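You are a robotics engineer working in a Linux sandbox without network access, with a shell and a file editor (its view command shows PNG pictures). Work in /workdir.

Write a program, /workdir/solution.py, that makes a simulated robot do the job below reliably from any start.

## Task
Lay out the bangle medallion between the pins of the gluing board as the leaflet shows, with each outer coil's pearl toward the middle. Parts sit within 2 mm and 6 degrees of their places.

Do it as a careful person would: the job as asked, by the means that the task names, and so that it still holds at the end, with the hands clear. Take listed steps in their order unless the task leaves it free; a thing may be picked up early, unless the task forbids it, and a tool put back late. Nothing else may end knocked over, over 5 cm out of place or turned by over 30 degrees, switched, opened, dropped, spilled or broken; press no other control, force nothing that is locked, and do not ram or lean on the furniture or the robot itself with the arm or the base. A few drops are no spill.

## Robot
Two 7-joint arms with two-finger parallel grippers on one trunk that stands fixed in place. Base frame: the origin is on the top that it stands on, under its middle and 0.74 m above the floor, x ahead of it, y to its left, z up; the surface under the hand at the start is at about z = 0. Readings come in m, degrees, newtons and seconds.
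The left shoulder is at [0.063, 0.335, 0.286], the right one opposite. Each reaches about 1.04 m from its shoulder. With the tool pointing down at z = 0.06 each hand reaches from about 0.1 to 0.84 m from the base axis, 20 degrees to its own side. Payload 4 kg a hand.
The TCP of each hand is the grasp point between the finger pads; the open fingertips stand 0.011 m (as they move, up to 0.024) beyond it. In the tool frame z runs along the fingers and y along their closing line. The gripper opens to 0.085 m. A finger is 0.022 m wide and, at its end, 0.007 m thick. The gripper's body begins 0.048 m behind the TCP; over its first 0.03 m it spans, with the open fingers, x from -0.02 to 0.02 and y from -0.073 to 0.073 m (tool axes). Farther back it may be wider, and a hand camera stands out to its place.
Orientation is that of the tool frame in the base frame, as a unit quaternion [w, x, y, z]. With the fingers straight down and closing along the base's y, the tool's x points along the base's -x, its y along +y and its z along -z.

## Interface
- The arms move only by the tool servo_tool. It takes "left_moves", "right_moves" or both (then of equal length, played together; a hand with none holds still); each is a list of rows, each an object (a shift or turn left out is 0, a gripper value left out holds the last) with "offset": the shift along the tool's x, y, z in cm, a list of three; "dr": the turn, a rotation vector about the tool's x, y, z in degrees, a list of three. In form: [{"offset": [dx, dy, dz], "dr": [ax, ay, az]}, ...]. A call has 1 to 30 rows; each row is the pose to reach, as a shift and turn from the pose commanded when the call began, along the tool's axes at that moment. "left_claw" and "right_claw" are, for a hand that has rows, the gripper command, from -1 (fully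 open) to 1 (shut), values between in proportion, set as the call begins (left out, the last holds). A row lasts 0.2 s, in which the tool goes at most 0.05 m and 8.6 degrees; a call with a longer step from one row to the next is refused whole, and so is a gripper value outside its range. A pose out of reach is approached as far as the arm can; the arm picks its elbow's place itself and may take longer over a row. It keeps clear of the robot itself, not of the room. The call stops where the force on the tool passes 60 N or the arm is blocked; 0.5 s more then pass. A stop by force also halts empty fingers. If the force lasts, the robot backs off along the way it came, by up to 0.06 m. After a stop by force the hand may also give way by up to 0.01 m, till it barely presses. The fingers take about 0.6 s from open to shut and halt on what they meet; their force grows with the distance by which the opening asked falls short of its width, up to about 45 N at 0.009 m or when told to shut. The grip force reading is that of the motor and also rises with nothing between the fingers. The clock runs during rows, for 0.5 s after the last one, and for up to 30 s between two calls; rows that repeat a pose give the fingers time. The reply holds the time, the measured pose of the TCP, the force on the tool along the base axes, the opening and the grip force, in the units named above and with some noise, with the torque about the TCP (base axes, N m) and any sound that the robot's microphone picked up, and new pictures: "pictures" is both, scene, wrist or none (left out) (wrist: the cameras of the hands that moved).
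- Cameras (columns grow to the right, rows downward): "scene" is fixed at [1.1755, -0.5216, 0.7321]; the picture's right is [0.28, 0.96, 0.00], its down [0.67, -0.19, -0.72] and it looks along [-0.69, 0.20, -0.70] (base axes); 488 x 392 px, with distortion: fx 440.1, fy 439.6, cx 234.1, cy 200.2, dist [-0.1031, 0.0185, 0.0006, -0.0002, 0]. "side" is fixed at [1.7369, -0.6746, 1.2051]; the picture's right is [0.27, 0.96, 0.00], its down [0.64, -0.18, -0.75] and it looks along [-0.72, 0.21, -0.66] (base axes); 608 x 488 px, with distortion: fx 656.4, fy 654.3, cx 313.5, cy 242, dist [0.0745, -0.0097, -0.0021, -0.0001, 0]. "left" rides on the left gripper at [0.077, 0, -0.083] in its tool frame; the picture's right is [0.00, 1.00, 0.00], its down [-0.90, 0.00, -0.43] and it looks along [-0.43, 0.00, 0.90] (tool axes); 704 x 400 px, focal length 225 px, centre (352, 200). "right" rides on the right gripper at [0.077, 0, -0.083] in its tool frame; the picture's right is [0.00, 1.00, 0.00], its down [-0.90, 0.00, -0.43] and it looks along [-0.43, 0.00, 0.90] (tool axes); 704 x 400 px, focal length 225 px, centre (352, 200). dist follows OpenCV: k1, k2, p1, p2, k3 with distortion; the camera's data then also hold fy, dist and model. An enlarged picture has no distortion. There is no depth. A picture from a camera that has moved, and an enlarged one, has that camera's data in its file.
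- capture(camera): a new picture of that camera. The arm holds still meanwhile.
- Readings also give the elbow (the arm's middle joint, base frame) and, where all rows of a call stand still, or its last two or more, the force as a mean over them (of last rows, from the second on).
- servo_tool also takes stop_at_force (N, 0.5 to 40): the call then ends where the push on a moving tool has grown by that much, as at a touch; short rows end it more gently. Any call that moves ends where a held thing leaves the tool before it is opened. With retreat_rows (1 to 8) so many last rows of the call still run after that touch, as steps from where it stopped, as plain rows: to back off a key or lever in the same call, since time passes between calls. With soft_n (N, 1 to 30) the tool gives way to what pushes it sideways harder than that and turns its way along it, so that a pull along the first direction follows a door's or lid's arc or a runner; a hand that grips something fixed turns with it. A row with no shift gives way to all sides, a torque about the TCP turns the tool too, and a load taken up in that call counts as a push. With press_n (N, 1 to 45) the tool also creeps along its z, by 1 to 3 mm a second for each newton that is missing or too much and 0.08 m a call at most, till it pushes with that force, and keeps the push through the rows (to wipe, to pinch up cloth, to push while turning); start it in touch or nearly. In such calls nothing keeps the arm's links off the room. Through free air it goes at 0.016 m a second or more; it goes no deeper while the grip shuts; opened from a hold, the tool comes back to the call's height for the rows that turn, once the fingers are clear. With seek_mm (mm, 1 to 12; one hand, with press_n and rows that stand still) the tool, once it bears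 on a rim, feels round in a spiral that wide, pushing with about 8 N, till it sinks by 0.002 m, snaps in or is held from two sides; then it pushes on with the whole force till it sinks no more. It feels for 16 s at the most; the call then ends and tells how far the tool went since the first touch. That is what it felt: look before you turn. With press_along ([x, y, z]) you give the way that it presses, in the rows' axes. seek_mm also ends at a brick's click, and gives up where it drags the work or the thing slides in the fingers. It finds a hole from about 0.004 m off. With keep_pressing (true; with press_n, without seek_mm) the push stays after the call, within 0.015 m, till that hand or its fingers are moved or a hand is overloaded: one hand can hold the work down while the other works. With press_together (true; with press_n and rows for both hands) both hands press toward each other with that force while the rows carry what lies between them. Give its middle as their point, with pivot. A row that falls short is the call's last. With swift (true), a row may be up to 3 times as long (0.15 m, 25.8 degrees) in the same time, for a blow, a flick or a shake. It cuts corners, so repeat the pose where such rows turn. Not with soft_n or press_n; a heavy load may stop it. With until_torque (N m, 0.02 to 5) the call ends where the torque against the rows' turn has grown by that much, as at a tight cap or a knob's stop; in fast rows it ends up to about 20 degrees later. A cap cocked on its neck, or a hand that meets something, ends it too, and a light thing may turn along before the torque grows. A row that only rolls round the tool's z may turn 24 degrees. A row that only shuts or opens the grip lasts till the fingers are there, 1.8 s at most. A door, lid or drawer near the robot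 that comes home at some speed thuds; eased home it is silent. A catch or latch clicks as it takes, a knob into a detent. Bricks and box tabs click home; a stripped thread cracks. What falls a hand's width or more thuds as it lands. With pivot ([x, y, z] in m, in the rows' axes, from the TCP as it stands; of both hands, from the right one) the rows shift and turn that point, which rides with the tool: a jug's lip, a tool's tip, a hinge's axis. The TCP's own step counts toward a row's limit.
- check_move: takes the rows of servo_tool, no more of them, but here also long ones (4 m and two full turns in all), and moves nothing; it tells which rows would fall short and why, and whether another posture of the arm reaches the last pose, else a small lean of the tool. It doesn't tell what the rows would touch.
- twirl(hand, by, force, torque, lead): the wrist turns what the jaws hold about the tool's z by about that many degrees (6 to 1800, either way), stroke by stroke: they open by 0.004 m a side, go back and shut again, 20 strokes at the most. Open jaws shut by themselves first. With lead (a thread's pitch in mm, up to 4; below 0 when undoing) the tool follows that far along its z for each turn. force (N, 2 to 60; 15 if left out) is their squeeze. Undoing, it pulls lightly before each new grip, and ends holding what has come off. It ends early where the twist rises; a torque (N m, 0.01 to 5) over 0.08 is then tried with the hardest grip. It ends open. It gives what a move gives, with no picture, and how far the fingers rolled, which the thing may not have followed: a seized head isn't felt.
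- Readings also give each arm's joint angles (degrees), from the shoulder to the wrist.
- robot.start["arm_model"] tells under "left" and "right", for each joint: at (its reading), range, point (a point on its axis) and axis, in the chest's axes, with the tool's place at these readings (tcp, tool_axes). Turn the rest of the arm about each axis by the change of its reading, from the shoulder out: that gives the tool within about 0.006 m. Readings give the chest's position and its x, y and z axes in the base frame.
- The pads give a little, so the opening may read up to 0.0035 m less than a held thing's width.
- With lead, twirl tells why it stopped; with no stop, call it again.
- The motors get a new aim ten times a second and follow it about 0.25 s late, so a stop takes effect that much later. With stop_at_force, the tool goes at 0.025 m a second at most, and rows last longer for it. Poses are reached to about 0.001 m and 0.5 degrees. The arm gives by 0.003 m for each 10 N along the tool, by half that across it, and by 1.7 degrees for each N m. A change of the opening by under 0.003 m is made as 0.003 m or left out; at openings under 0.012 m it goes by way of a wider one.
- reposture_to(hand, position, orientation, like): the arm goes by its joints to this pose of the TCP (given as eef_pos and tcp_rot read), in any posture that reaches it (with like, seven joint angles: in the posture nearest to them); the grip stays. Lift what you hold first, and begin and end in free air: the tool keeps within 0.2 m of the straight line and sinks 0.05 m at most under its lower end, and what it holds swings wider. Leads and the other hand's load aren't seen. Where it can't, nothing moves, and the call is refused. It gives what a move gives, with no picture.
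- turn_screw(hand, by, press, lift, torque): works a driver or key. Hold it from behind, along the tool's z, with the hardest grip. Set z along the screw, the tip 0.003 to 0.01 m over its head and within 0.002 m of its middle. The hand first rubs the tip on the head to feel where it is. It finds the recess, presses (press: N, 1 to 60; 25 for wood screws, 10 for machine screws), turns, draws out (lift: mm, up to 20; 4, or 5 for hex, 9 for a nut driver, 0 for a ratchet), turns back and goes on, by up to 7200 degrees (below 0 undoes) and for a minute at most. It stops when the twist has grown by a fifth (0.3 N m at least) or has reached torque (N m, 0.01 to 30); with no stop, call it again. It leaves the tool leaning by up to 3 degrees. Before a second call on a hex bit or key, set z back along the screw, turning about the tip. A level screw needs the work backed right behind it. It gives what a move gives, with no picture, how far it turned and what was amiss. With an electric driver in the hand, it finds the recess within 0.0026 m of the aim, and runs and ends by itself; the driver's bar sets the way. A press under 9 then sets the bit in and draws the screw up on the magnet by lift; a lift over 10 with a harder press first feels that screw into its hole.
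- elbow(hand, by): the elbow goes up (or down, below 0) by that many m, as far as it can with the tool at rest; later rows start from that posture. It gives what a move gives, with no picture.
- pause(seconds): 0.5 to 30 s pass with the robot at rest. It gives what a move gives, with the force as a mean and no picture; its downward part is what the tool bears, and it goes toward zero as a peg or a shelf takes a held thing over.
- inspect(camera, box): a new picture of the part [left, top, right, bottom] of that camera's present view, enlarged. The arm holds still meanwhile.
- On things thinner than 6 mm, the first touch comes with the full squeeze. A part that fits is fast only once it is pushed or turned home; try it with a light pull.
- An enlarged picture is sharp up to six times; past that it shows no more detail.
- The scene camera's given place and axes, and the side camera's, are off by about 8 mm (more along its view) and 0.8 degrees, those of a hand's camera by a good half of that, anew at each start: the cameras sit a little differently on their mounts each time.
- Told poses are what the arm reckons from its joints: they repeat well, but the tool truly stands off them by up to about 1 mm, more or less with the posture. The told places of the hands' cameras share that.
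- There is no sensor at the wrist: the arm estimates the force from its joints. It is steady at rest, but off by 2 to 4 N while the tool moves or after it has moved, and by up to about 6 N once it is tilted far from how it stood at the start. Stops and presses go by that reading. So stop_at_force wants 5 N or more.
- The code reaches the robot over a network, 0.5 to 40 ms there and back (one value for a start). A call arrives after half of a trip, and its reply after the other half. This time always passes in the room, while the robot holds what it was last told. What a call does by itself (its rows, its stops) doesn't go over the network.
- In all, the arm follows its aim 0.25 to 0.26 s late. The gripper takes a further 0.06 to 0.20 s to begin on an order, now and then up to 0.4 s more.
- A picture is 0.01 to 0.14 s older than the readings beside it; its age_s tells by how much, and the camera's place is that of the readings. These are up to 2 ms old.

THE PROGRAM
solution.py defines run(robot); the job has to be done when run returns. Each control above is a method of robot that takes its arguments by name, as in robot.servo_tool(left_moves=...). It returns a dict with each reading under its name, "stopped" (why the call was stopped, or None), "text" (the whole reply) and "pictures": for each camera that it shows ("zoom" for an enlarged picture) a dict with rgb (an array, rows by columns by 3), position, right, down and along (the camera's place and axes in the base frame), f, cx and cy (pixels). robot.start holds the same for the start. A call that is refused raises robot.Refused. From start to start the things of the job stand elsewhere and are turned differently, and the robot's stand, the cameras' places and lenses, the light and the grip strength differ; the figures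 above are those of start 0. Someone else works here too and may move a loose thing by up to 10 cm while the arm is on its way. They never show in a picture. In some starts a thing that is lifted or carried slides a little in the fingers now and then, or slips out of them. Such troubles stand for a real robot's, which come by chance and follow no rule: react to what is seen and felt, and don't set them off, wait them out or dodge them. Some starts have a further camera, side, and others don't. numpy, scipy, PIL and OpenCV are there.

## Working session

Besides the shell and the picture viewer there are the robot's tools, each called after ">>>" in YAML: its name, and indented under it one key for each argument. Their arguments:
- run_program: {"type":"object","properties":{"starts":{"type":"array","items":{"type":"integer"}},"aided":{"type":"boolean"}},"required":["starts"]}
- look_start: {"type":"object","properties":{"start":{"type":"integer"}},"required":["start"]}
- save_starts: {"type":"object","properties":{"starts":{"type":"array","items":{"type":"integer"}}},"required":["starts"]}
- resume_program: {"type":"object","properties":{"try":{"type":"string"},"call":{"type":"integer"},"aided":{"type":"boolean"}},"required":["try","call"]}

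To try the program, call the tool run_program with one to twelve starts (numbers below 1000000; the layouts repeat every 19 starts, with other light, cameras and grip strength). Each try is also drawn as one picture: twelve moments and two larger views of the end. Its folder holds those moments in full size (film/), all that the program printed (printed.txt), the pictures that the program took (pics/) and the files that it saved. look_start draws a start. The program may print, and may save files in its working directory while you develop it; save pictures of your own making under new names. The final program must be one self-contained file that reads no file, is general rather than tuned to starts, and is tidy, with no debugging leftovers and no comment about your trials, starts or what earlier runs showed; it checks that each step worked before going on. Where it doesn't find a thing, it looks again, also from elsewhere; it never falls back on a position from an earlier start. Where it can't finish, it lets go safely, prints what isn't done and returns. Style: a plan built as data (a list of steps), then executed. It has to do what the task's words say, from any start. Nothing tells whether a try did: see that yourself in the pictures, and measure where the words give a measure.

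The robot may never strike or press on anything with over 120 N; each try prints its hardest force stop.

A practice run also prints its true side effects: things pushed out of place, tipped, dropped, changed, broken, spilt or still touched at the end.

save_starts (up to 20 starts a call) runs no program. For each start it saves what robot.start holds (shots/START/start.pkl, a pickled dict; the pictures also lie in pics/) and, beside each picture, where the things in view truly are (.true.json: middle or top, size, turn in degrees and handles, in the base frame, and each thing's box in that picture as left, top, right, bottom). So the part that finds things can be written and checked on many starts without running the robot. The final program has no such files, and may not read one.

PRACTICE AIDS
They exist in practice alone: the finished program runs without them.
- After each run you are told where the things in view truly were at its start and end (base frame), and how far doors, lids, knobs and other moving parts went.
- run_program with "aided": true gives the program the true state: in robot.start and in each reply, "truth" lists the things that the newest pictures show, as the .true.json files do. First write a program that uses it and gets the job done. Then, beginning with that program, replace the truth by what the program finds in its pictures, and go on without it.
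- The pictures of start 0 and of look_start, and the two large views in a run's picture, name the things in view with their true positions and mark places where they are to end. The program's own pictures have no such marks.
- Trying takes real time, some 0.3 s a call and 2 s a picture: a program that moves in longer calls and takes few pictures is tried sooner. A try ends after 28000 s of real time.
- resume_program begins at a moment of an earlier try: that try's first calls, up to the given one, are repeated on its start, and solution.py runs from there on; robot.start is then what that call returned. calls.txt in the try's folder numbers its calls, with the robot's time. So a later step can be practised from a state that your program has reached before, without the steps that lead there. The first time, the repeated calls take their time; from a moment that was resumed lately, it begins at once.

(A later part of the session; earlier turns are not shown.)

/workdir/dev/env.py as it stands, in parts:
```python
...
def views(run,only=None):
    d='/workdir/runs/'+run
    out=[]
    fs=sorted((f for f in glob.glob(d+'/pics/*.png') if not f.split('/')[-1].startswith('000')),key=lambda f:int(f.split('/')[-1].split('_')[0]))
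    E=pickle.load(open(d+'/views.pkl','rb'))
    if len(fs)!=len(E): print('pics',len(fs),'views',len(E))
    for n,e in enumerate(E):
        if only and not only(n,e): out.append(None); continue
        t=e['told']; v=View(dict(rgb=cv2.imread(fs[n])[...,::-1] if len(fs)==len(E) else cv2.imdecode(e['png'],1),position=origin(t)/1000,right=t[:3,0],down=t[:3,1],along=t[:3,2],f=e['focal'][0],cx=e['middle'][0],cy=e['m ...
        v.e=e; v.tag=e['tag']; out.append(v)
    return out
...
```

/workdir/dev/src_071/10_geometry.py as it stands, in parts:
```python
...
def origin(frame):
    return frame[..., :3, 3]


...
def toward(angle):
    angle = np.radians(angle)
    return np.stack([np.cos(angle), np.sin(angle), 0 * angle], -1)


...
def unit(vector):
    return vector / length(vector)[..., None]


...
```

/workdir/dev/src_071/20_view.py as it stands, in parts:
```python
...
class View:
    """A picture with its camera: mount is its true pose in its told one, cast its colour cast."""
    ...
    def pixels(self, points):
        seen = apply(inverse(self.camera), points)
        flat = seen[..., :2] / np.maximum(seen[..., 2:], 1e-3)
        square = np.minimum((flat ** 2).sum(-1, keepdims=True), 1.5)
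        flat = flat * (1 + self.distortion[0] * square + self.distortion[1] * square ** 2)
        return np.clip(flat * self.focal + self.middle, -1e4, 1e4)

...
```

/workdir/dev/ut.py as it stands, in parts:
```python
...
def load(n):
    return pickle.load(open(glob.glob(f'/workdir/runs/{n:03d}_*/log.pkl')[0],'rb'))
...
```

>>> run_program:
  starts: [136,137,138,139,140,141,142,143,144,145,146,147]

```text
start 136: the program ran to its end; ended at 674 s after 646 calls; force stops 0; side effects: none; picture: runs/071_start136/film.png
truly, at the start (base frame, m): pink centre piece middle [0.46, -0.265, 0.006], turned 142.0 degrees; pearl coil middle [0.683, -0.399, 0.005], turned -58.0 degrees; pearl coil middle [0.717, -0.478, 0.005], turned -163.0 degrees; pearl coil middle [0.608, -0.501, 0.005], turned -153.0 degrees; pearl coil middle [0.652, -0.467, 0.005], turned -60.0 degrees; pearl coil middle [0.571, -0.574, 0.005], turned 91.0 degrees; pearl coil middle [0.683, -0.597, 0.005], turned -111.0 degrees; pearl coil middle [0.528, -0.621, 0.005], turned 153.0 degrees; pearl coil middle [0.658, -0.653, 0.005], turned 32.0 degrees; thin bangle middle [0.384, -0.176, 0.018], turned 135.0 degrees; thin bangle middle [0.315, -0.245, 0.018], turned 135.0 degrees; thin bangle middle [0.246, -0.315, 0.018], turned 135.0 degrees; loose pearl middle [0.414, -0.347, 0.017], turned 132.0 degrees; hanging ring middle [0.341, -0.418, 0.004], turned 139.0 degrees; tight pompom middle [0.581, -0.293, 0.017], turned -172.0 degrees; medallion leaflet middle [0.291, -0.598, 0.133], turned 133.0 degrees
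truly, at the end (base frame, m): pink centre piece middle [0.497, -0.451, 0.024], turned 120.0 degrees; pearl coil middle [0.546, -0.451, 0.023], turned -2.0 degrees; pearl coil middle [0.531, -0.416, 0.023], turned 42.0 degrees; pearl coil middle [0.496, -0.5, 0.023], turned -91.0 degrees; pearl coil middle [0.531, -0.486, 0.023], turned -43.0 degrees; pearl coil middle [0.462, -0.485, 0.023], turned -137.0 degrees; pearl coil middle [0.462, -0.417, 0.023], turned 134.0 degrees; pearl coil middle [0.497, -0.402, 0.023], turned 89.0 degrees; pearl coil middle [0.447, -0.451, 0.023], turned -179.0 degrees; thin bangle middle [0.497, -0.451, 0.027], turned 98.0 degrees; thin bangle middle [0.497, -0.45, 0.021], turned 99.0 degrees; thin bangle middle [0.498, -0.451, 0.024], turned 105.0 degrees; loose pearl middle [0.497, -0.452, 0.024], turned 124.0 degrees; hanging ring middle [0.434, -0.514, 0.022], turned 130.0 degrees; tight pompom middle [0.557, -0.391, 0.035], turned 173.0 degrees; gluing board middle [0.497, -0.451, 0.016], turned 135.0 degrees
coil 3: it doesn't lie on its seat yet.
coil 5: the arm stopped short (stopped in row 10 (right hand): the held thing left the tool; the commanded pose is now the measured one).
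coil 8: it doesn't lie on its seat yet.
bangle 1: it doesn't lie on its seat yet.
bangle 2: it doesn't lie on its seat yet.
bangle 2: it doesn't lie on its seat yet.
pearl: the arm stopped short (stopped in row 3 (right hand): the held thing left the tool; the commanded pose is now the measured one).
hanging ring: it doesn't lie on its seat yet.
The medallion is laid out.

start 137: the program ran to its end; ended at 547 s after 530 calls; force stops 0; side effects: none; picture: runs/071_start137/film.png
truly, at the start (base frame, m): pink centre piece middle [0.493, -0.253, 0.006], turned -163.0 degrees; pearl coil middle [0.659, -0.469, 0.005], turned -72.0 degrees; pearl coil middle [0.737, -0.492, 0.005], turned 161.0 degrees; pearl coil middle [0.629, -0.515, 0.005], turned -152.0 degrees; pearl coil middle [0.694, -0.565, 0.005], turned -23.0 degrees; pearl coil middle [0.548, -0.567, 0.005], turned 67.0 degrees; pearl coil middle [0.607, -0.606, 0.005], turned -108.0 degrees; pearl coil middle [0.492, -0.629, 0.005], turned 36.0 degrees; pearl coil middle [0.642, -0.668, 0.005], turned 57.0 degrees; thin bangle middle [0.389, -0.163, 0.018], turned 135.0 degrees; thin bangle middle [0.32, -0.232, 0.018], turned 135.0 degrees; thin bangle middle [0.251, -0.302, 0.018], turned 135.0 degrees; loose pearl middle [0.403, -0.307, 0.017], turned 128.0 degrees; hanging ring middle [0.346, -0.383, 0.004], turned -23.0 degrees; tight pompom middle [0.251, -0.431, 0.017], turned 74.0 degrees; gluing board middle [0.497, -0.451, 0.016], turned 135.0 degrees
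truly, at the end (base frame, m): pink centre piece middle [0.496, -0.451, 0.024], turned 174.0 degrees; pearl coil middle [0.545, -0.451, 0.023], turned 2.0 degrees; pearl coil middle [0.462, -0.416, 0.023], turned 135.0 degrees; pearl coil middle [0.531, -0.485, 0.023], turned -41.0 degrees; pearl coil middle [0.497, -0.402, 0.023], turned 92.0 degrees; pearl coil middle [0.462, -0.485, 0.023], turned -136.0 degrees; pearl coil middle [0.531, -0.416, 0.023], turned 49.0 degrees; pearl coil middle [0.497, -0.5, 0.023], turned -87.0 degrees; pearl coil middle [0.448, -0.451, 0.023], turned 179.0 degrees; thin bangle middle [0.496, -0.451, 0.027], turned 89.0 degrees; thin bangle middle [0.497, -0.451, 0.021], turned 98.0 degrees; thin bangle middle [0.497, -0.451, 0.024], turned 104.0 degrees; loose pearl middle [0.497, -0.452, 0.024], turned 113.0 degrees; hanging ring middle [0.434, -0.514, 0.022], turned -38.0 degrees; tight pompom middle [0.557, -0.39, 0.035], turned 89.0 degrees; gluing board middle [0.497, -0.451, 0.016], turned 135.0 degrees
coil 3: it doesn't lie on its seat yet.
coil 5: it doesn't lie on its seat yet.
The medallion is laid out.

start 138: the program ran to its end; ended at 647 s after 604 calls; force stops 0; side effects: none; picture: runs/071_start138/film.png
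truly, at the start (base frame, m): pink centre piece middle [0.302, 0.409, 0.006], turned -66.0 degrees; pearl coil middle [0.509, 0.624, 0.005], turned 48.0 degrees; pearl coil middle [0.589, 0.66, 0.005], turned -70.0 degrees; pearl coil middle [0.537, 0.574, 0.005], turned -34.0 degrees; pearl coil middle [0.622, 0.613, 0.005], turned 44.0 degrees; pearl coil middle [0.605, 0.519, 0.005], turned 162.0 degrees; pearl coil middle [0.744, 0.447, 0.005], turned -34.0 degrees; pearl coil middle [0.663, 0.323, 0.005], turned -156.0 degrees; pearl coil middle [0.709, 0.505, 0.005], turned 130.0 degrees; thin bangle middle [0.287, 0.283, 0.018], turned -132.0 degrees; thin bangle middle [0.359, 0.217, 0.018], turned -132.0 degrees; thin bangle middle [0.431, 0.151, 0.018], turned -132.0 degrees; loose pearl middle [0.432, 0.317, 0.017], turned -129.0 degrees; hanging ring middle [0.439, 0.595, 0.004], turned -53.0 degrees; tight pompom middle [0.537, 0.211, 0.017], turned -80.0 degrees; gluing board middle [0.522, 0.426, 0.016], turned -135.0 degrees
truly, at the end (base frame, m): pink centre piece middle [0.521, 0.426, 0.024], turned -73.0 degrees; pearl coil middle [0.522, 0.475, 0.023], turned 91.0 degrees; pearl coil middle [0.522, 0.376, 0.023], turned -91.0 degrees; pearl coil middle [0.557, 0.46, 0.023], turned 49.0 degrees; pearl coil middle [0.487, 0.46, 0.024], turned 137.0 degrees; pearl coil middle [0.57, 0.425, 0.023], turned 2.0 degrees; pearl coil middle [0.487, 0.391, 0.023], turned -137.0 degrees; pearl coil middle [0.557, 0.391, 0.023], turned -44.0 degrees; pearl coil middle [0.473, 0.426, 0.024], turned 180.0 degrees; thin bangle middle [0.521, 0.425, 0.024], turned -110.0 degrees; thin bangle middle [0.522, 0.425, 0.021], turned -104.0 degrees; thin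 bangle middle [0.521, 0.426, 0.027], turned -94.0 degrees; loose pearl middle [0.522, 0.427, 0.024], turned -114.0 degrees; hanging ring middle [0.584, 0.362, 0.022], turned -60.0 degrees; tight pompom middle [0.461, 0.486, 0.035], turned -45.0 degrees; gluing board middle [0.522, 0.426, 0.016], turned -135.0 degrees
coil 1: it isn't to be seen in the fingers.
coil 3: it doesn't lie on its seat yet.
bangle 1: it doesn't lie on its seat yet.
bangle 3: it doesn't lie on its seat yet.
The medallion is laid out.

start 139: the program ran to its end; ended at 626 s after 583 calls; force stops 0; side effects: none; picture: runs/071_start139/film.png
truly, at the start (base frame, m): pink centre piece middle [0.438, -0.384, 0.006], turned 126.0 degrees; pearl coil middle [0.708, -0.509, 0.005], turned -61.0 degrees; pearl coil middle [0.798, -0.505, 0.005], turned -178.0 degrees; pearl coil middle [0.661, -0.56, 0.005], turned -130.0 degrees; pearl coil middle [0.723, -0.575, 0.005], turned -53.0 degrees; pearl coil middle [0.607, -0.605, 0.005], turned 103.0 degrees; pearl coil middle [0.652, -0.654, 0.005], turned -117.0 degrees; pearl coil middle [0.449, -0.65, 0.005], turned 157.0 degrees; pearl coil middle [0.668, -0.713, 0.005], turned 32.0 degrees; thin bangle middle [0.404, -0.232, 0.018], turned 141.0 degrees; thin bangle middle [0.342, -0.308, 0.018], turned 141.0 degrees; thin bangle middle [0.28, -0.384, 0.018], turned 141.0 degrees; hanging ring middle [0.309, -0.479, 0.004], turned -16.0 degrees; tight pompom middle [0.518, -0.689, 0.017], turned 109.0 degrees; medallion leaflet middle [0.248, -0.657, 0.133], turned 139.0 degrees; gluing board middle [0.532, -0.486, 0.016], turned 135.0 degrees
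truly, at the end (base frame, m): pink centre piece middle [0.531, -0.485, 0.024], turned 118.0 degrees; pearl coil middle [0.581, -0.486, 0.023], turned 0.0 degrees; pearl coil middle [0.497, -0.451, 0.024], turned 134.0 degrees; pearl coil middle [0.566, -0.52, 0.023], turned -45.0 degrees; pearl coil middle [0.566, -0.452, 0.023], turned 43.0 degrees; pearl coil middle [0.532, -0.536, 0.023], turned -91.0 degrees; pearl coil middle [0.532, -0.437, 0.023], turned 89.0 degrees; pearl coil middle [0.497, -0.52, 0.023], turned -135.0 degrees; pearl coil middle [0.483, -0.485, 0.024], turned -180.0 degrees; thin bangle middle [0.532, -0.486, 0.027], turned 104.0 degrees; thin bangle middle [0.533, -0.485, 0.021], turned 125.0 degrees; thin bangle middle [0.532, -0.486, 0.024], turned 142.0 degrees; loose pearl middle [0.532, -0.486, 0.024], turned 97.0 degrees; hanging ring middle [0.468, -0.549, 0.022], turned 36.0 degrees; tight pompom middle [0.592, -0.426, 0.035], turned 133.0 degrees; gluing board middle [0.532, -0.486, 0.016], turned 135.0 degrees
bangle 1: it doesn't lie on its seat yet.
pearl: it doesn't lie on its seat yet.
pompom: the arm stopped short (stopped in row 5 (right hand): the held thing left the tool; the commanded pose is now the measured one).
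The medallion is laid out.

start 140: the program ran to its end; ended at 647 s after 599 calls; force stops 0; side effects: none; picture: runs/071_start140/film.png
truly, at the start (base frame, m): pink centre piece middle [0.459, -0.291, 0.006], turned 149.0 degrees; pearl coil middle [0.667, -0.444, 0.005], turned -54.0 degrees; pearl coil middle [0.718, -0.42, 0.005], turned -177.0 degrees; pearl coil middle [0.635, -0.511, 0.005], turned -137.0 degrees; pearl coil middle [0.728, -0.494, 0.005], turned -45.0 degrees; pearl coil middle [0.568, -0.549, 0.005], turned 61.0 degrees; pearl coil middle [0.687, -0.597, 0.005], turned -105.0 degrees; pearl coil middle [0.496, -0.652, 0.005], turned 157.0 degrees; pearl coil middle [0.525, -0.601, 0.005], turned 18.0 degrees; thin bangle middle [0.393, -0.192, 0.018], turned 130.0 degrees; thin bangle middle [0.318, -0.255, 0.018], turned 130.0 degrees; thin bangle middle [0.243, -0.317, 0.018], turned 130.0 degrees; loose pearl middle [0.366, -0.381, 0.017], turned 134.0 degrees; hanging ring middle [0.629, -0.321, 0.004], turned -93.0 degrees; tight pompom middle [0.294, -0.406, 0.017], turned -44.0 degrees; medallion leaflet middle [0.264, -0.672, 0.133], turned 123.0 degrees
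truly, at the end (base frame, m): pink centre piece middle [0.497, -0.451, 0.024], turned 124.0 degrees; pearl coil middle [0.546, -0.451, 0.023], turned 4.0 degrees; pearl coil middle [0.532, -0.417, 0.023], turned 44.0 degrees; pearl coil middle [0.531, -0.485, 0.023], turned -43.0 degrees; pearl coil middle [0.496, -0.402, 0.023], turned 94.0 degrees; pearl coil middle [0.462, -0.486, 0.023], turned -136.0 degrees; pearl coil middle [0.448, -0.451, 0.023], turned -179.0 degrees; pearl coil middle [0.462, -0.416, 0.023], turned 134.0 degrees; pearl coil middle [0.497, -0.5, 0.023], turned -87.0 degrees; thin bangle middle [0.497, -0.45, 0.024], turned 94.0 degrees; thin bangle middle [0.496, -0.451, 0.021], turned 99.0 degrees; thin bangle middle [0.497, -0.45, 0.027], turned 94.0 degrees; loose pearl middle [0.496, -0.451, 0.024], turned 127.0 degrees; hanging ring middle [0.434, -0.514, 0.022], turned -114.0 degrees; tight pompom middle [0.557, -0.391, 0.035], turned -29.0 degrees; gluing board middle [0.497, -0.451, 0.016], turned 135.0 degrees
coil 4: it doesn't lie on its seat yet.
bangle 1: it doesn't lie on its seat yet.
bangle 2: it doesn't lie on its seat yet.
bangle 3: it doesn't lie on its seat yet.
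hanging ring: the fingers closed on nothing.
The medallion is laid out.

start 141: the program ran to its end; ended at 586 s after 552 calls; force stops 0; side effects: none; picture: runs/071_start141/film.png
truly, at the start (base frame, m): pink centre piece middle [0.268, 0.479, 0.006], turned -44.0 degrees; pearl coil middle [0.509, 0.628, 0.005], turned 32.0 degrees; pearl coil middle [0.631, 0.688, 0.005], turned -110.0 degrees; pearl coil middle [0.544, 0.562, 0.005], turned -41.0 degrees; pearl coil middle [0.58, 0.602, 0.005], turned 79.0 degrees; pearl coil middle [0.591, 0.526, 0.005], turned 164.0 degrees; pearl coil middle [0.674, 0.616, 0.005], turned 13.0 degrees; pearl coil middle [0.692, 0.46, 0.005], turned -135.0 degrees; pearl coil middle [0.662, 0.532, 0.005], turned 133.0 degrees; thin bangle middle [0.257, 0.343, 0.018], turned -137.0 degrees; thin bangle middle [0.324, 0.271, 0.018], turned -137.0 degrees; thin bangle middle [0.391, 0.2, 0.018], turned -137.0 degrees; loose pearl middle [0.415, 0.348, 0.017], turned -127.0 degrees; hanging ring middle [0.377, 0.608, 0.004], turned 164.0 degrees; tight pompom middle [0.46, 0.278, 0.017], turned 56.0 degrees; gluing board middle [0.487, 0.461, 0.016], turned -135.0 degrees
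truly, at the end (base frame, m): pink centre piece middle [0.486, 0.461, 0.024], turned -58.0 degrees; pearl coil middle [0.486, 0.51, 0.023], turned 90.0 degrees; pearl coil middle [0.487, 0.413, 0.024], turned -91.0 degrees; pearl coil middle [0.536, 0.461, 0.023], turned 3.0 degrees; pearl coil middle [0.521, 0.495, 0.023], turned 47.0 degrees; pearl coil middle [0.521, 0.426, 0.023], turned -47.0 degrees; pearl coil middle [0.452, 0.427, 0.023], turned -135.0 degrees; pearl coil middle [0.438, 0.462, 0.024], turned -180.0 degrees; pearl coil middle [0.453, 0.495, 0.024], turned 135.0 degrees; thin bangle middle [0.487, 0.461, 0.024], turned -99.0 degrees; thin bangle middle [0.487, 0.461, 0.021], turned -109.0 degrees; thin bangle middle [0.487, 0.461, 0.027], turned -99.0 degrees; loose pearl middle [0.487, 0.462, 0.023], turned -112.0 degrees; hanging ring middle [0.549, 0.398, 0.022], turned 156.0 degrees; tight pompom middle [0.426, 0.521, 0.035], turned 95.0 degrees; gluing board middle [0.487, 0.461, 0.016], turned -135.0 degrees
coil 2: it doesn't lie on its seat yet.
coil 4: it doesn't lie on its seat yet.
The medallion is laid out.

start 142: the program ran to its end; ended at 729 s after 632 calls; force stops 0; side effects: none; picture: runs/071_start142/film.png
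truly, at the start (base frame, m): pink centre piece middle [0.471, -0.238, 0.006], turned 37.0 degrees; pearl coil middle [0.711, -0.434, 0.005], turned -64.0 degrees; pearl coil middle [0.686, -0.504, 0.005], turned 141.0 degrees; pearl coil middle [0.619, -0.512, 0.005], turned -134.0 degrees; pearl coil middle [0.652, -0.556, 0.005], turned -34.0 degrees; pearl coil middle [0.565, -0.556, 0.005], turned 80.0 degrees; pearl coil middle [0.623, -0.604, 0.005], turned -86.0 degrees; pearl coil middle [0.488, -0.629, 0.005], turned 146.0 degrees; pearl coil middle [0.589, -0.697, 0.005], turned 4.0 degrees; thin bangle middle [0.39, -0.175, 0.018], turned 136.0 degrees; thin bangle middle [0.322, -0.246, 0.018], turned 136.0 degrees; thin bangle middle [0.254, -0.316, 0.018], turned 136.0 degrees; loose pearl middle [0.39, -0.29, 0.017], turned 123.0 degrees; hanging ring middle [0.179, -0.383, 0.004], turned -115.0 degrees; tight pompom middle [0.363, -0.393, 0.017], turned 126.0 degrees; medallion leaflet middle [0.278, -0.674, 0.133], turned 128.0 degrees
truly, at the end (base frame, m): pink centre piece middle [0.496, -0.451, 0.024], turned 7.0 degrees; pearl coil middle [0.531, -0.417, 0.023], turned 46.0 degrees; pearl coil middle [0.546, -0.451, 0.023], turned 1.0 degrees; pearl coil middle [0.497, -0.5, 0.023], turned -91.0 degrees; pearl coil middle [0.531, -0.486, 0.023], turned -46.0 degrees; pearl coil middle [0.462, -0.486, 0.023], turned -137.0 degrees; pearl coil middle [0.462, -0.416, 0.023], turned 135.0 degrees; pearl coil middle [0.497, -0.402, 0.023], turned 89.0 degrees; pearl coil middle [0.448, -0.451, 0.023], turned 180.0 degrees; thin bangle middle [0.497, -0.45, 0.028], turned 99.0 degrees; thin bangle middle [0.497, -0.452, 0.021], turned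 106.0 degrees; thin bangle middle [0.497, -0.451, 0.024], turned 99.0 degrees; loose pearl middle [0.497, -0.451, 0.024], turned 101.0 degrees; hanging ring middle [0.433, -0.514, 0.022], turned -137.0 degrees; tight pompom middle [0.557, -0.391, 0.035], turned 132.0 degrees; gluing board middle [0.496, -0.451, 0.016], turned 135.0 degrees
truly, parts that move: pink craft box right back ear turns from 90 (shut) to 0 (open) degrees: 0 at the start, 0 to 0 on the way, 0 at the end
coil 4: the arm stopped short (stopped in row 5 (right hand): the held thing left the tool; the commanded pose is now the measured one).
coil 4: it doesn't lie on its seat yet.
bangle 1: it doesn't lie on its seat yet.
The medallion is laid out.

start 143: the program ran to its end; ended at 767 s after 666 calls; force stops 0; side effects: none; picture: runs/071_start143/film.png
truly, at the start (base frame, m): pink centre piece middle [0.558, -0.23, 0.006], turned -35.0 degrees; pearl coil middle [0.692, -0.42, 0.005], turned -40.0 degrees; pearl coil middle [0.729, -0.579, 0.005], turned -172.0 degrees; pearl coil middle [0.659, -0.467, 0.005], turned -168.0 degrees; pearl coil middle [0.623, -0.519, 0.005], turned -18.0 degrees; pearl coil middle [0.556, -0.554, 0.005], turned 67.0 degrees; pearl coil middle [0.609, -0.603, 0.005], turned -81.0 degrees; pearl coil middle [0.527, -0.612, 0.005], turned 138.0 degrees; pearl coil middle [0.563, -0.664, 0.005], turned -21.0 degrees; thin bangle middle [0.418, -0.197, 0.018], turned 136.0 degrees; thin bangle middle [0.351, -0.268, 0.018], turned 136.0 degrees; thin bangle middle [0.283, -0.339, 0.018], turned 136.0 degrees; hanging ring middle [0.233, -0.26, 0.004], turned 72.0 degrees; tight pompom middle [0.332, -0.439, 0.017], turned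 85.0 degrees; gluing board middle [0.496, -0.451, 0.016], turned 135.0 degrees; medallion leaflet middle [0.244, -0.645, 0.133], turned 121.0 degrees
truly, at the end (base frame, m): pink centre piece middle [0.496, -0.452, 0.024], turned -57.0 degrees; pearl coil middle [0.545, -0.452, 0.023], turned 2.0 degrees; pearl coil middle [0.462, -0.416, 0.023], turned 137.0 degrees; pearl coil middle [0.531, -0.486, 0.023], turned -45.0 degrees; pearl coil middle [0.53, -0.417, 0.023], turned 46.0 degrees; pearl coil middle [0.447, -0.451, 0.023], turned 179.0 degrees; pearl coil middle [0.496, -0.5, 0.023], turned -86.0 degrees; pearl coil middle [0.461, -0.486, 0.023], turned -137.0 degrees; pearl coil middle [0.496, -0.403, 0.023], turned 90.0 degrees; thin bangle middle [0.497, -0.45, 0.028], turned 98.0 degrees; thin bangle middle [0.497, -0.452, 0.021], turned 107.0 degrees; thin bangle middle [0.497, -0.451, 0.024], turned 121.0 degrees; loose pearl middle [0.497, -0.452, 0.024], turned 91.0 degrees; hanging ring middle [0.434, -0.514, 0.022], turned 41.0 degrees; tight pompom middle [0.556, -0.39, 0.035], turned 99.0 degrees; gluing board middle [0.496, -0.451, 0.016], turned 135.0 degrees
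coil 2: it is no longer where it was.
coil 2: it doesn't lie on its seat yet.
The medallion is laid out.

start 144: the program ran to its end; ended at 630 s after 587 calls; force stops 0; side effects: none; picture: runs/071_start144/film.png
truly, at the start (base frame, m): pink centre piece middle [0.527, -0.203, 0.006], turned 21.0 degrees; pearl coil middle [0.656, -0.368, 0.005], turned -49.0 degrees; pearl coil middle [0.73, -0.576, 0.005], turned 153.0 degrees; pearl coil middle [0.61, -0.499, 0.005], turned -151.0 degrees; pearl coil middle [0.667, -0.471, 0.005], turned -59.0 degrees; pearl coil middle [0.559, -0.562, 0.005], turned 82.0 degrees; pearl coil middle [0.635, -0.589, 0.005], turned -71.0 degrees; pearl coil middle [0.522, -0.622, 0.005], turned 154.0 degrees; pearl coil middle [0.56, -0.666, 0.005], turned 21.0 degrees; thin bangle middle [0.395, -0.19, 0.018], turned 138.0 degrees; thin bangle middle [0.33, -0.263, 0.018], turned 138.0 degrees; thin bangle middle [0.264, -0.336, 0.018], turned 138.0 degrees; loose pearl middle [0.405, -0.292, 0.017], turned 162.0 degrees; hanging ring middle [0.368, -0.369, 0.004], turned 143.0 degrees; tight pompom middle [0.326, -0.426, 0.017], turned -29.0 degrees; medallion leaflet middle [0.307, -0.685, 0.133], turned 149.0 degrees
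truly, at the end (base frame, m): pink centre piece middle [0.496, -0.451, 0.024], turned -9.0 degrees; pearl coil middle [0.546, -0.452, 0.023], turned 3.0 degrees; pearl coil middle [0.447, -0.451, 0.023], turned 179.0 degrees; pearl coil middle [0.496, -0.499, 0.023], turned -91.0 degrees; pearl coil middle [0.532, -0.486, 0.023], turned -45.0 degrees; pearl coil middle [0.461, -0.486, 0.023], turned -135.0 degrees; pearl coil middle [0.531, -0.416, 0.023], turned 47.0 degrees; pearl coil middle [0.497, -0.402, 0.023], turned 91.0 degrees; pearl coil middle [0.462, -0.416, 0.023], turned 135.0 degrees; thin bangle middle [0.496, -0.451, 0.027], turned 102.0 degrees; thin bangle middle [0.495, -0.451, 0.021], turned 108.0 degrees; thin bangle middle [0.495, -0.451, 0.024], turned 108.0 degrees; loose pearl middle [0.497, -0.451, 0.024], turned 139.0 degrees; hanging ring middle [0.434, -0.514, 0.022], turned 122.0 degrees; tight pompom middle [0.557, -0.389, 0.035], turned -8.0 degrees; gluing board middle [0.497, -0.451, 0.016], turned 135.0 degrees
coil 3: the fingers closed on nothing.
coil 3: it doesn't lie on its seat yet.
coil 4: it doesn't lie on its seat yet.
bangle 2: it doesn't lie on its seat yet.
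The medallion is laid out.

start 145: the program ran to its end; ended at 614 s after 586 calls; force stops 0; side effects: none; picture: runs/071_start145/film.png
truly, at the start (base frame, m): pink centre piece middle [0.517, -0.244, 0.006], turned 138.0 degrees; pearl coil middle [0.686, -0.435, 0.005], turned -24.0 degrees; pearl coil middle [0.731, -0.476, 0.005], turned 153.0 degrees; pearl coil middle [0.605, -0.516, 0.005], turned -144.0 degrees; pearl coil middle [0.699, -0.522, 0.005], turned 1.0 degrees; pearl coil middle [0.559, -0.551, 0.005], turned 72.0 degrees; pearl coil middle [0.615, -0.61, 0.005], turned -106.0 degrees; pearl coil middle [0.45, -0.641, 0.005], turned 172.0 degrees; pearl coil middle [0.56, -0.703, 0.005], turned 141.0 degrees; thin bangle middle [0.395, -0.183, 0.018], turned 132.0 degrees; thin bangle middle [0.322, -0.249, 0.018], turned 132.0 degrees; thin bangle middle [0.25, -0.315, 0.018], turned 132.0 degrees; hanging ring middle [0.384, -0.328, 0.004], turned 38.0 degrees; tight pompom middle [0.335, -0.531, 0.017], turned 115.0 degrees; gluing board middle [0.496, -0.451, 0.016], turned 135.0 degrees; pearl stand middle [0.46, -0.31, 0.007], turned 111.0 degrees
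truly, at the end (base frame, m): pink centre piece middle [0.496, -0.454, 0.024], turned 116.0 degrees; pearl coil middle [0.545, -0.453, 0.023], turned 3.0 degrees; pearl coil middle [0.496, -0.404, 0.023], turned 88.0 degrees; pearl coil middle [0.495, -0.503, 0.023], turned -91.0 degrees; pearl coil middle [0.53, -0.419, 0.023], turned 45.0 degrees; pearl coil middle [0.46, -0.488, 0.023], turned -136.0 degrees; pearl coil middle [0.53, -0.488, 0.023], turned -44.0 degrees; pearl coil middle [0.462, -0.418, 0.023], turned 133.0 degrees; pearl coil middle [0.446, -0.453, 0.023], turned 180.0 degrees; thin bangle middle [0.496, -0.454, 0.027], turned 98.0 degrees; thin bangle middle [0.495, -0.454, 0.021], turned 100.0 degrees; thin bangle middle [0.496, -0.454, 0.024], turned 96.0 degrees; loose pearl middle [0.496, -0.454, 0.024], turned 96.0 degrees; hanging ring middle [0.434, -0.516, 0.022], turned 8.0 degrees; tight pompom middle [0.556, -0.393, 0.035], turned 148.0 degrees; gluing board middle [0.496, -0.453, 0.016], turned 135.0 degrees
coil 4: it doesn't lie on its seat yet.
bangle 1: it doesn't lie on its seat yet.
bangle 2: it doesn't lie on its seat yet.
bangle 3: it doesn't lie on its seat yet.
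The medallion is laid out.

start 146: the program ran to its end; ended at 600 s after 558 calls; force stops 0; side effects: none; picture: runs/071_start146/film.png
truly, at the start (base frame, m): pink centre piece middle [0.438, -0.264, 0.006], turned -53.0 degrees; pearl coil middle [0.701, -0.418, 0.005], turned -41.0 degrees; pearl coil middle [0.757, -0.529, 0.005], turned 163.0 degrees; pearl coil middle [0.67, -0.485, 0.005], turned -152.0 degrees; pearl coil middle [0.626, -0.516, 0.005], turned -37.0 degrees; pearl coil middle [0.562, -0.559, 0.005], turned 61.0 degrees; pearl coil middle [0.67, -0.581, 0.005], turned -88.0 degrees; pearl coil middle [0.614, -0.618, 0.005], turned 123.0 degrees; pearl coil middle [0.525, -0.664, 0.005], turned 21.0 degrees; thin bangle middle [0.375, -0.196, 0.018], turned 133.0 degrees; thin bangle middle [0.303, -0.263, 0.018], turned 133.0 degrees; thin bangle middle [0.232, -0.33, 0.018], turned 133.0 degrees; loose pearl middle [0.387, -0.344, 0.017], turned 141.0 degrees; hanging ring middle [0.611, -0.302, 0.004], turned 98.0 degrees; tight pompom middle [0.268, -0.422, 0.017], turned 110.0 degrees; gluing board middle [0.497, -0.451, 0.016], turned 135.0 degrees
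truly, at the end (base frame, m): pink centre piece middle [0.497, -0.451, 0.024], turned -76.0 degrees; pearl coil middle [0.546, -0.451, 0.023], turned 1.0 degrees; pearl coil middle [0.447, -0.451, 0.023], turned 180.0 degrees; pearl coil middle [0.531, -0.486, 0.023], turned -45.0 degrees; pearl coil middle [0.497, -0.5, 0.023], turned -88.0 degrees; pearl coil middle [0.461, -0.485, 0.023], turned -137.0 degrees; pearl coil middle [0.531, -0.416, 0.023], turned 47.0 degrees; pearl coil middle [0.497, -0.402, 0.023], turned 89.0 degrees; pearl coil middle [0.462, -0.416, 0.023], turned 134.0 degrees; thin bangle middle [0.497, -0.452, 0.024], turned 95.0 degrees; thin bangle middle [0.496, -0.452, 0.021], turned 102.0 degrees; thin bangle middle [0.497, -0.45, 0.027], turned 109.0 degrees; loose pearl middle [0.497, -0.451, 0.024], turned 126.0 degrees; hanging ring middle [0.434, -0.514, 0.022], turned 61.0 degrees; tight pompom middle [0.556, -0.391, 0.035], turned 135.0 degrees; gluing board middle [0.497, -0.451, 0.016], turned 135.0 degrees
bangle 1: it doesn't lie on its seat yet.
bangle 3: it doesn't lie on its seat yet.
The medallion is laid out.

start 147: the program ran to its end; ended at 683 s after 666 calls; force stops 0; side effects: none; picture: runs/071_start147/film.png
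truly, at the start (base frame, m): pink centre piece middle [0.478, -0.255, 0.006], turned -59.0 degrees; pearl coil middle [0.705, -0.438, 0.005], turned -35.0 degrees; pearl coil middle [0.685, -0.622, 0.005], turned -158.0 degrees; pearl coil middle [0.619, -0.527, 0.005], turned -145.0 degrees; pearl coil middle [0.705, -0.516, 0.005], turned -29.0 degrees; pearl coil middle [0.565, -0.551, 0.005], turned 79.0 degrees; pearl coil middle [0.637, -0.585, 0.005], turned -84.0 degrees; pearl coil middle [0.488, -0.649, 0.005], turned 121.0 degrees; pearl coil middle [0.418, -0.624, 0.005], turned 21.0 degrees; thin bangle middle [0.342, -0.232, 0.018], turned 139.0 degrees; thin bangle middle [0.277, -0.306, 0.018], turned 139.0 degrees; thin bangle middle [0.213, -0.38, 0.018], turned 139.0 degrees; loose pearl middle [0.445, -0.339, 0.017], turned 135.0 degrees; hanging ring middle [0.37, -0.362, 0.004], turned 43.0 degrees; tight pompom middle [0.325, -0.53, 0.017], turned 144.0 degrees; medallion leaflet middle [0.272, -0.701, 0.133], turned 134.0 degrees
truly, at the end (base frame, m): pink centre piece middle [0.496, -0.451, 0.024], turned -83.0 degrees; pearl coil middle [0.545, -0.451, 0.023], turned 0.0 degrees; pearl coil middle [0.447, -0.451, 0.023], turned 180.0 degrees; pearl coil middle [0.495, -0.5, 0.023], turned -90.0 degrees; pearl coil middle [0.531, -0.416, 0.023], turned 44.0 degrees; pearl coil middle [0.462, -0.486, 0.023], turned -136.0 degrees; pearl coil middle [0.53, -0.485, 0.023], turned -47.0 degrees; pearl coil middle [0.462, -0.416, 0.024], turned 131.0 degrees; pearl coil middle [0.496, -0.402, 0.023], turned 92.0 degrees; thin bangle middle [0.497, -0.45, 0.024], turned 100.0 degrees; thin bangle middle [0.497, -0.45, 0.021], turned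 108.0 degrees; thin bangle middle [0.496, -0.451, 0.027], turned 108.0 degrees; loose pearl middle [0.497, -0.452, 0.024], turned 119.0 degrees; hanging ring middle [0.433, -0.514, 0.022], turned 12.0 degrees; tight pompom middle [0.557, -0.391, 0.035], turned 174.0 degrees; gluing board middle [0.496, -0.451, 0.016], turned 135.0 degrees
coil 2: it is no longer where it was.
coil 2: it doesn't lie on its seat yet.
coil 5: it doesn't lie on its seat yet.
coil 5: it doesn't lie on its seat yet.
bangle 3: it doesn't lie on its seat yet.
The medallion is laid out.
```

```bash
cd /workdir/dev; cat > t134.py <<'E'
import numpy as np
D={136:"497 -451|497 -451|546 -451 -2,531 -416 42,496 -500 -91,531 -486 -43,462 -485 -137,462 -417 134,497 -402 89,447 -451 -179|497 -451,497 -450,498 -451|497 -452|434 -514|557 -391",
137:"497 -451|496 -451|545 -451 2,462 -416 135,531 -485 -41,497 -402 92,462 -485 -136,531 -416 49,497 -500 -87,448 -451 179|496 -451,497 -451,497 -451|497 -452|434 -514|557 -390",
138:"522 426|521 426|522 475 91,522 376 -91,557 460 49,487 460 137,570 425 2,487 391 -137,557 391 -44,473 426 180|521 425,522 425,521 426|522 427|584 362|461 486",
139:"532 -486|531 -485|581 -486 0,497 -451 134,566 -520 -45,566 -452 43,532 -536 -91,532 -437 89,497 -520 -135,483 -485 -180|532 -486,533 -485,532 -486|532 -486|468 -549|592 -426",
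140:"497 -451|497 -451|546 -451 4,532 -417 44,531 -485 -43,496 -402 94,462 -486 -136,448 -451 -179,462 -416 134,497 -500 -87|497 -450,496 -451,497 -450|496 -451|434 -514|557 -391",
141:"487 461|486 461|486 510 90,487 413 -91,536 461 3,521 495 47,521 426 -47,452 427 -135,438 462 -180,453 495 135|487 461,487 461,487 461|487 462|549 398|426 521",
142:"496 -451|496 -451|531 -417 46,546 -451 1,497 -500 -91,531 -486 -46,462 -486 -137,462 -416 135,497 -402 89,448 -451 180|497 -450,497 -452,497 -451|497 -451|433 -514|557 -391",
143:"496 -451|496 -452|545 -452 2,462 -416 137,531 -486 -45,530 -417 46,447 -451 179,496 -500 -86,461 -486 -137,496 -403 90|497 -450,497 -452,497 -451|497 -452|434 -514|556 -390",
144:"497 -451|496 -451|546 -452 3,447 -451 179,496 -499 -91,532 -486 -45,461 -486 -135,531 -416 47,497 -402 91,462 -416 135|496 -451,495 -451,495 -451|497 -451|434 -514|557 -389",
145:"496 -453|496 -454|545 -453 3,496 -404 88,495 -503 -91,530 -419 45,460 -488 -136,530 -488 -44,462 -418 133,446 -453 180|496 -454,495 -454,496 -454|496 -454|434 -516|556 -393",
146:"497 -451|497 -451|546 -451 1,447 -451 180,531 -486 -45,497 -500 -88,461 -485 -137,531 -416 47,497 -402 89,462 -416 134|497 -452,496 -452,497 -450|497 -451|434 -514|556 -391",
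147:"496 -451|496 -451|545 -451 0,447 -451 180,495 -500 -90,531 -416 44,462 -486 -136,530 -485 -47,462 -416 131,496 -402 92|497 -450,497 -450,496 -451|497 -452|433 -514|557 -391"}
u=lambda a:np.array([np.cos(np.radians(a)),np.sin(np.radians(a))])
def check(D):
  for s,t in D.items():
    b,c,co,ba,pe,ri,po=[np.array([[float(x) for x in r.split()] for r in g.split(',')]) for g in t.split('|')]
    post=-135 if b[0,1]<0 else -45; n=lambda v:np.linalg.norm(v,axis=-1).max()
    ang=np.round(np.degrees(np.arctan2(*(co[:,:2]-b[0]).T[::-1]))/45)*45
    # the board's middle, within its rounding, from the mean of the coils
    b=np.clip(co[:,:2].mean(0),b[0]-.5,b[0]+.5)
    print(s,'slots',len(set(ang%360)),'centre %.1f coil %.1f yaw %.0f bangle %.1f pearl %.1f ring %.1f pompom %.1f'%(n(c-b),n(co[:,:2]-b-49.1*u(ang).T),np.abs((co[:,2]-ang+180)%360-180).max(),n(ba-b),n(pe-b),n(ri-b-88.9*u(post)),n(po-b+85.6*u(post))))
if __name__=='__main__': check(D)
E
python t134.py
cat > t135.py <<'E'
from env import *
def pic(f):
    j=json.load(open(f[:-4]+'.json')); return View(dict(j,rgb=cv2.imread(f)[...,::-1]))
tiles=[]
for d in sorted(glob.glob(f'/workdir/runs/{sys.argv[1]}_start*')):
    s=int(d.split('start')[-1])
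    fs=sorted(glob.glob(d+'/pics/*.png'),key=lambda f:int(f.split('/')[-1].split('_')[0]))
    c={5:(521.5,425),8:(486.6,461),18:(486.6,461),6:(532,-486)}.get(s%19,(496.5,-451)); c=np.array([*c,25.])
    best=None
    for f in fs[-32:]:
        v=pic(f); P=c+np.vstack([66*toward(np.arange(0,360,30.)),[0,0,0]]); u=v.pixels(P)
        inside=((u>0)&(u<[704,400])).all(1).sum(); down=unit(origin(v.camera)-c)[2]
        sc=inside+3*down
        if best is None or sc>=best[0]: best=(sc,v,u[-1])
    im=cv2.resize(best[1].rgb,(528,300),interpolation=cv2.INTER_AREA).copy()
    cv2.putText(im,str(s),(5,22),0,0.7,(0,0,255),2); tiles.append(im)
while len(tiles)%3: tiles.append(tiles[0]*0)
cv2.imwrite('a.png',np.vstack([np.hstack(tiles[i:i+3]) for i in range(0,len(tiles),3)])[...,::-1])
E
python t135.py 071
```

```text
136 slots 8 centre 0.5 coil 0.8 yaw 3 bangle 1.5 pearl 1.1 ring 0.4 pompom 0.5
137 slots 8 centre 0.7 coil 0.8 yaw 4 bangle 0.7 pearl 1.3 ring 0.5 pompom 0.3
138 slots 8 centre 1.0 coil 1.1 yaw 4 bangle 1.0 pearl 1.5 ring 1.0 pompom 0.3
139 slots 8 centre 1.2 coil 1.1 yaw 2 bangle 1.5 pearl 0.3 ring 0.9 pompom 0.7
140 slots 8 centre 0.2 coil 0.9 yaw 4 bangle 1.0 pearl 0.8 ring 0.2 pompom 0.6
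141 slots 8 centre 0.8 coil 1.3 yaw 3 bangle 0.3 pearl 0.9 ring 0.7 pompom 0.7
142 slots 8 centre 0.5 coil 0.6 yaw 2 bangle 1.2 pearl 0.5 ring 0.6 pompom 0.4
143 slots 8 centre 0.6 coil 1.0 yaw 4 bangle 1.7 pearl 1.2 ring 0.9 pompom 1.0
144 slots 8 centre 0.5 coil 1.2 yaw 3 bangle 1.5 pearl 0.5 ring 0.4 pompom 1.5
145 slots 8 centre 0.9 coil 1.3 yaw 3 bangle 0.9 pearl 0.9 ring 1.4 pompom 0.3
146 slots 8 centre 0.5 coil 1.0 yaw 2 bangle 1.2 pearl 0.5 ring 0.4 pompom 1.2
147 slots 8 centre 0.1 coil 1.0 yaw 4 bangle 1.3 pearl 1.5 ring 0.3 pompom 0.8
```

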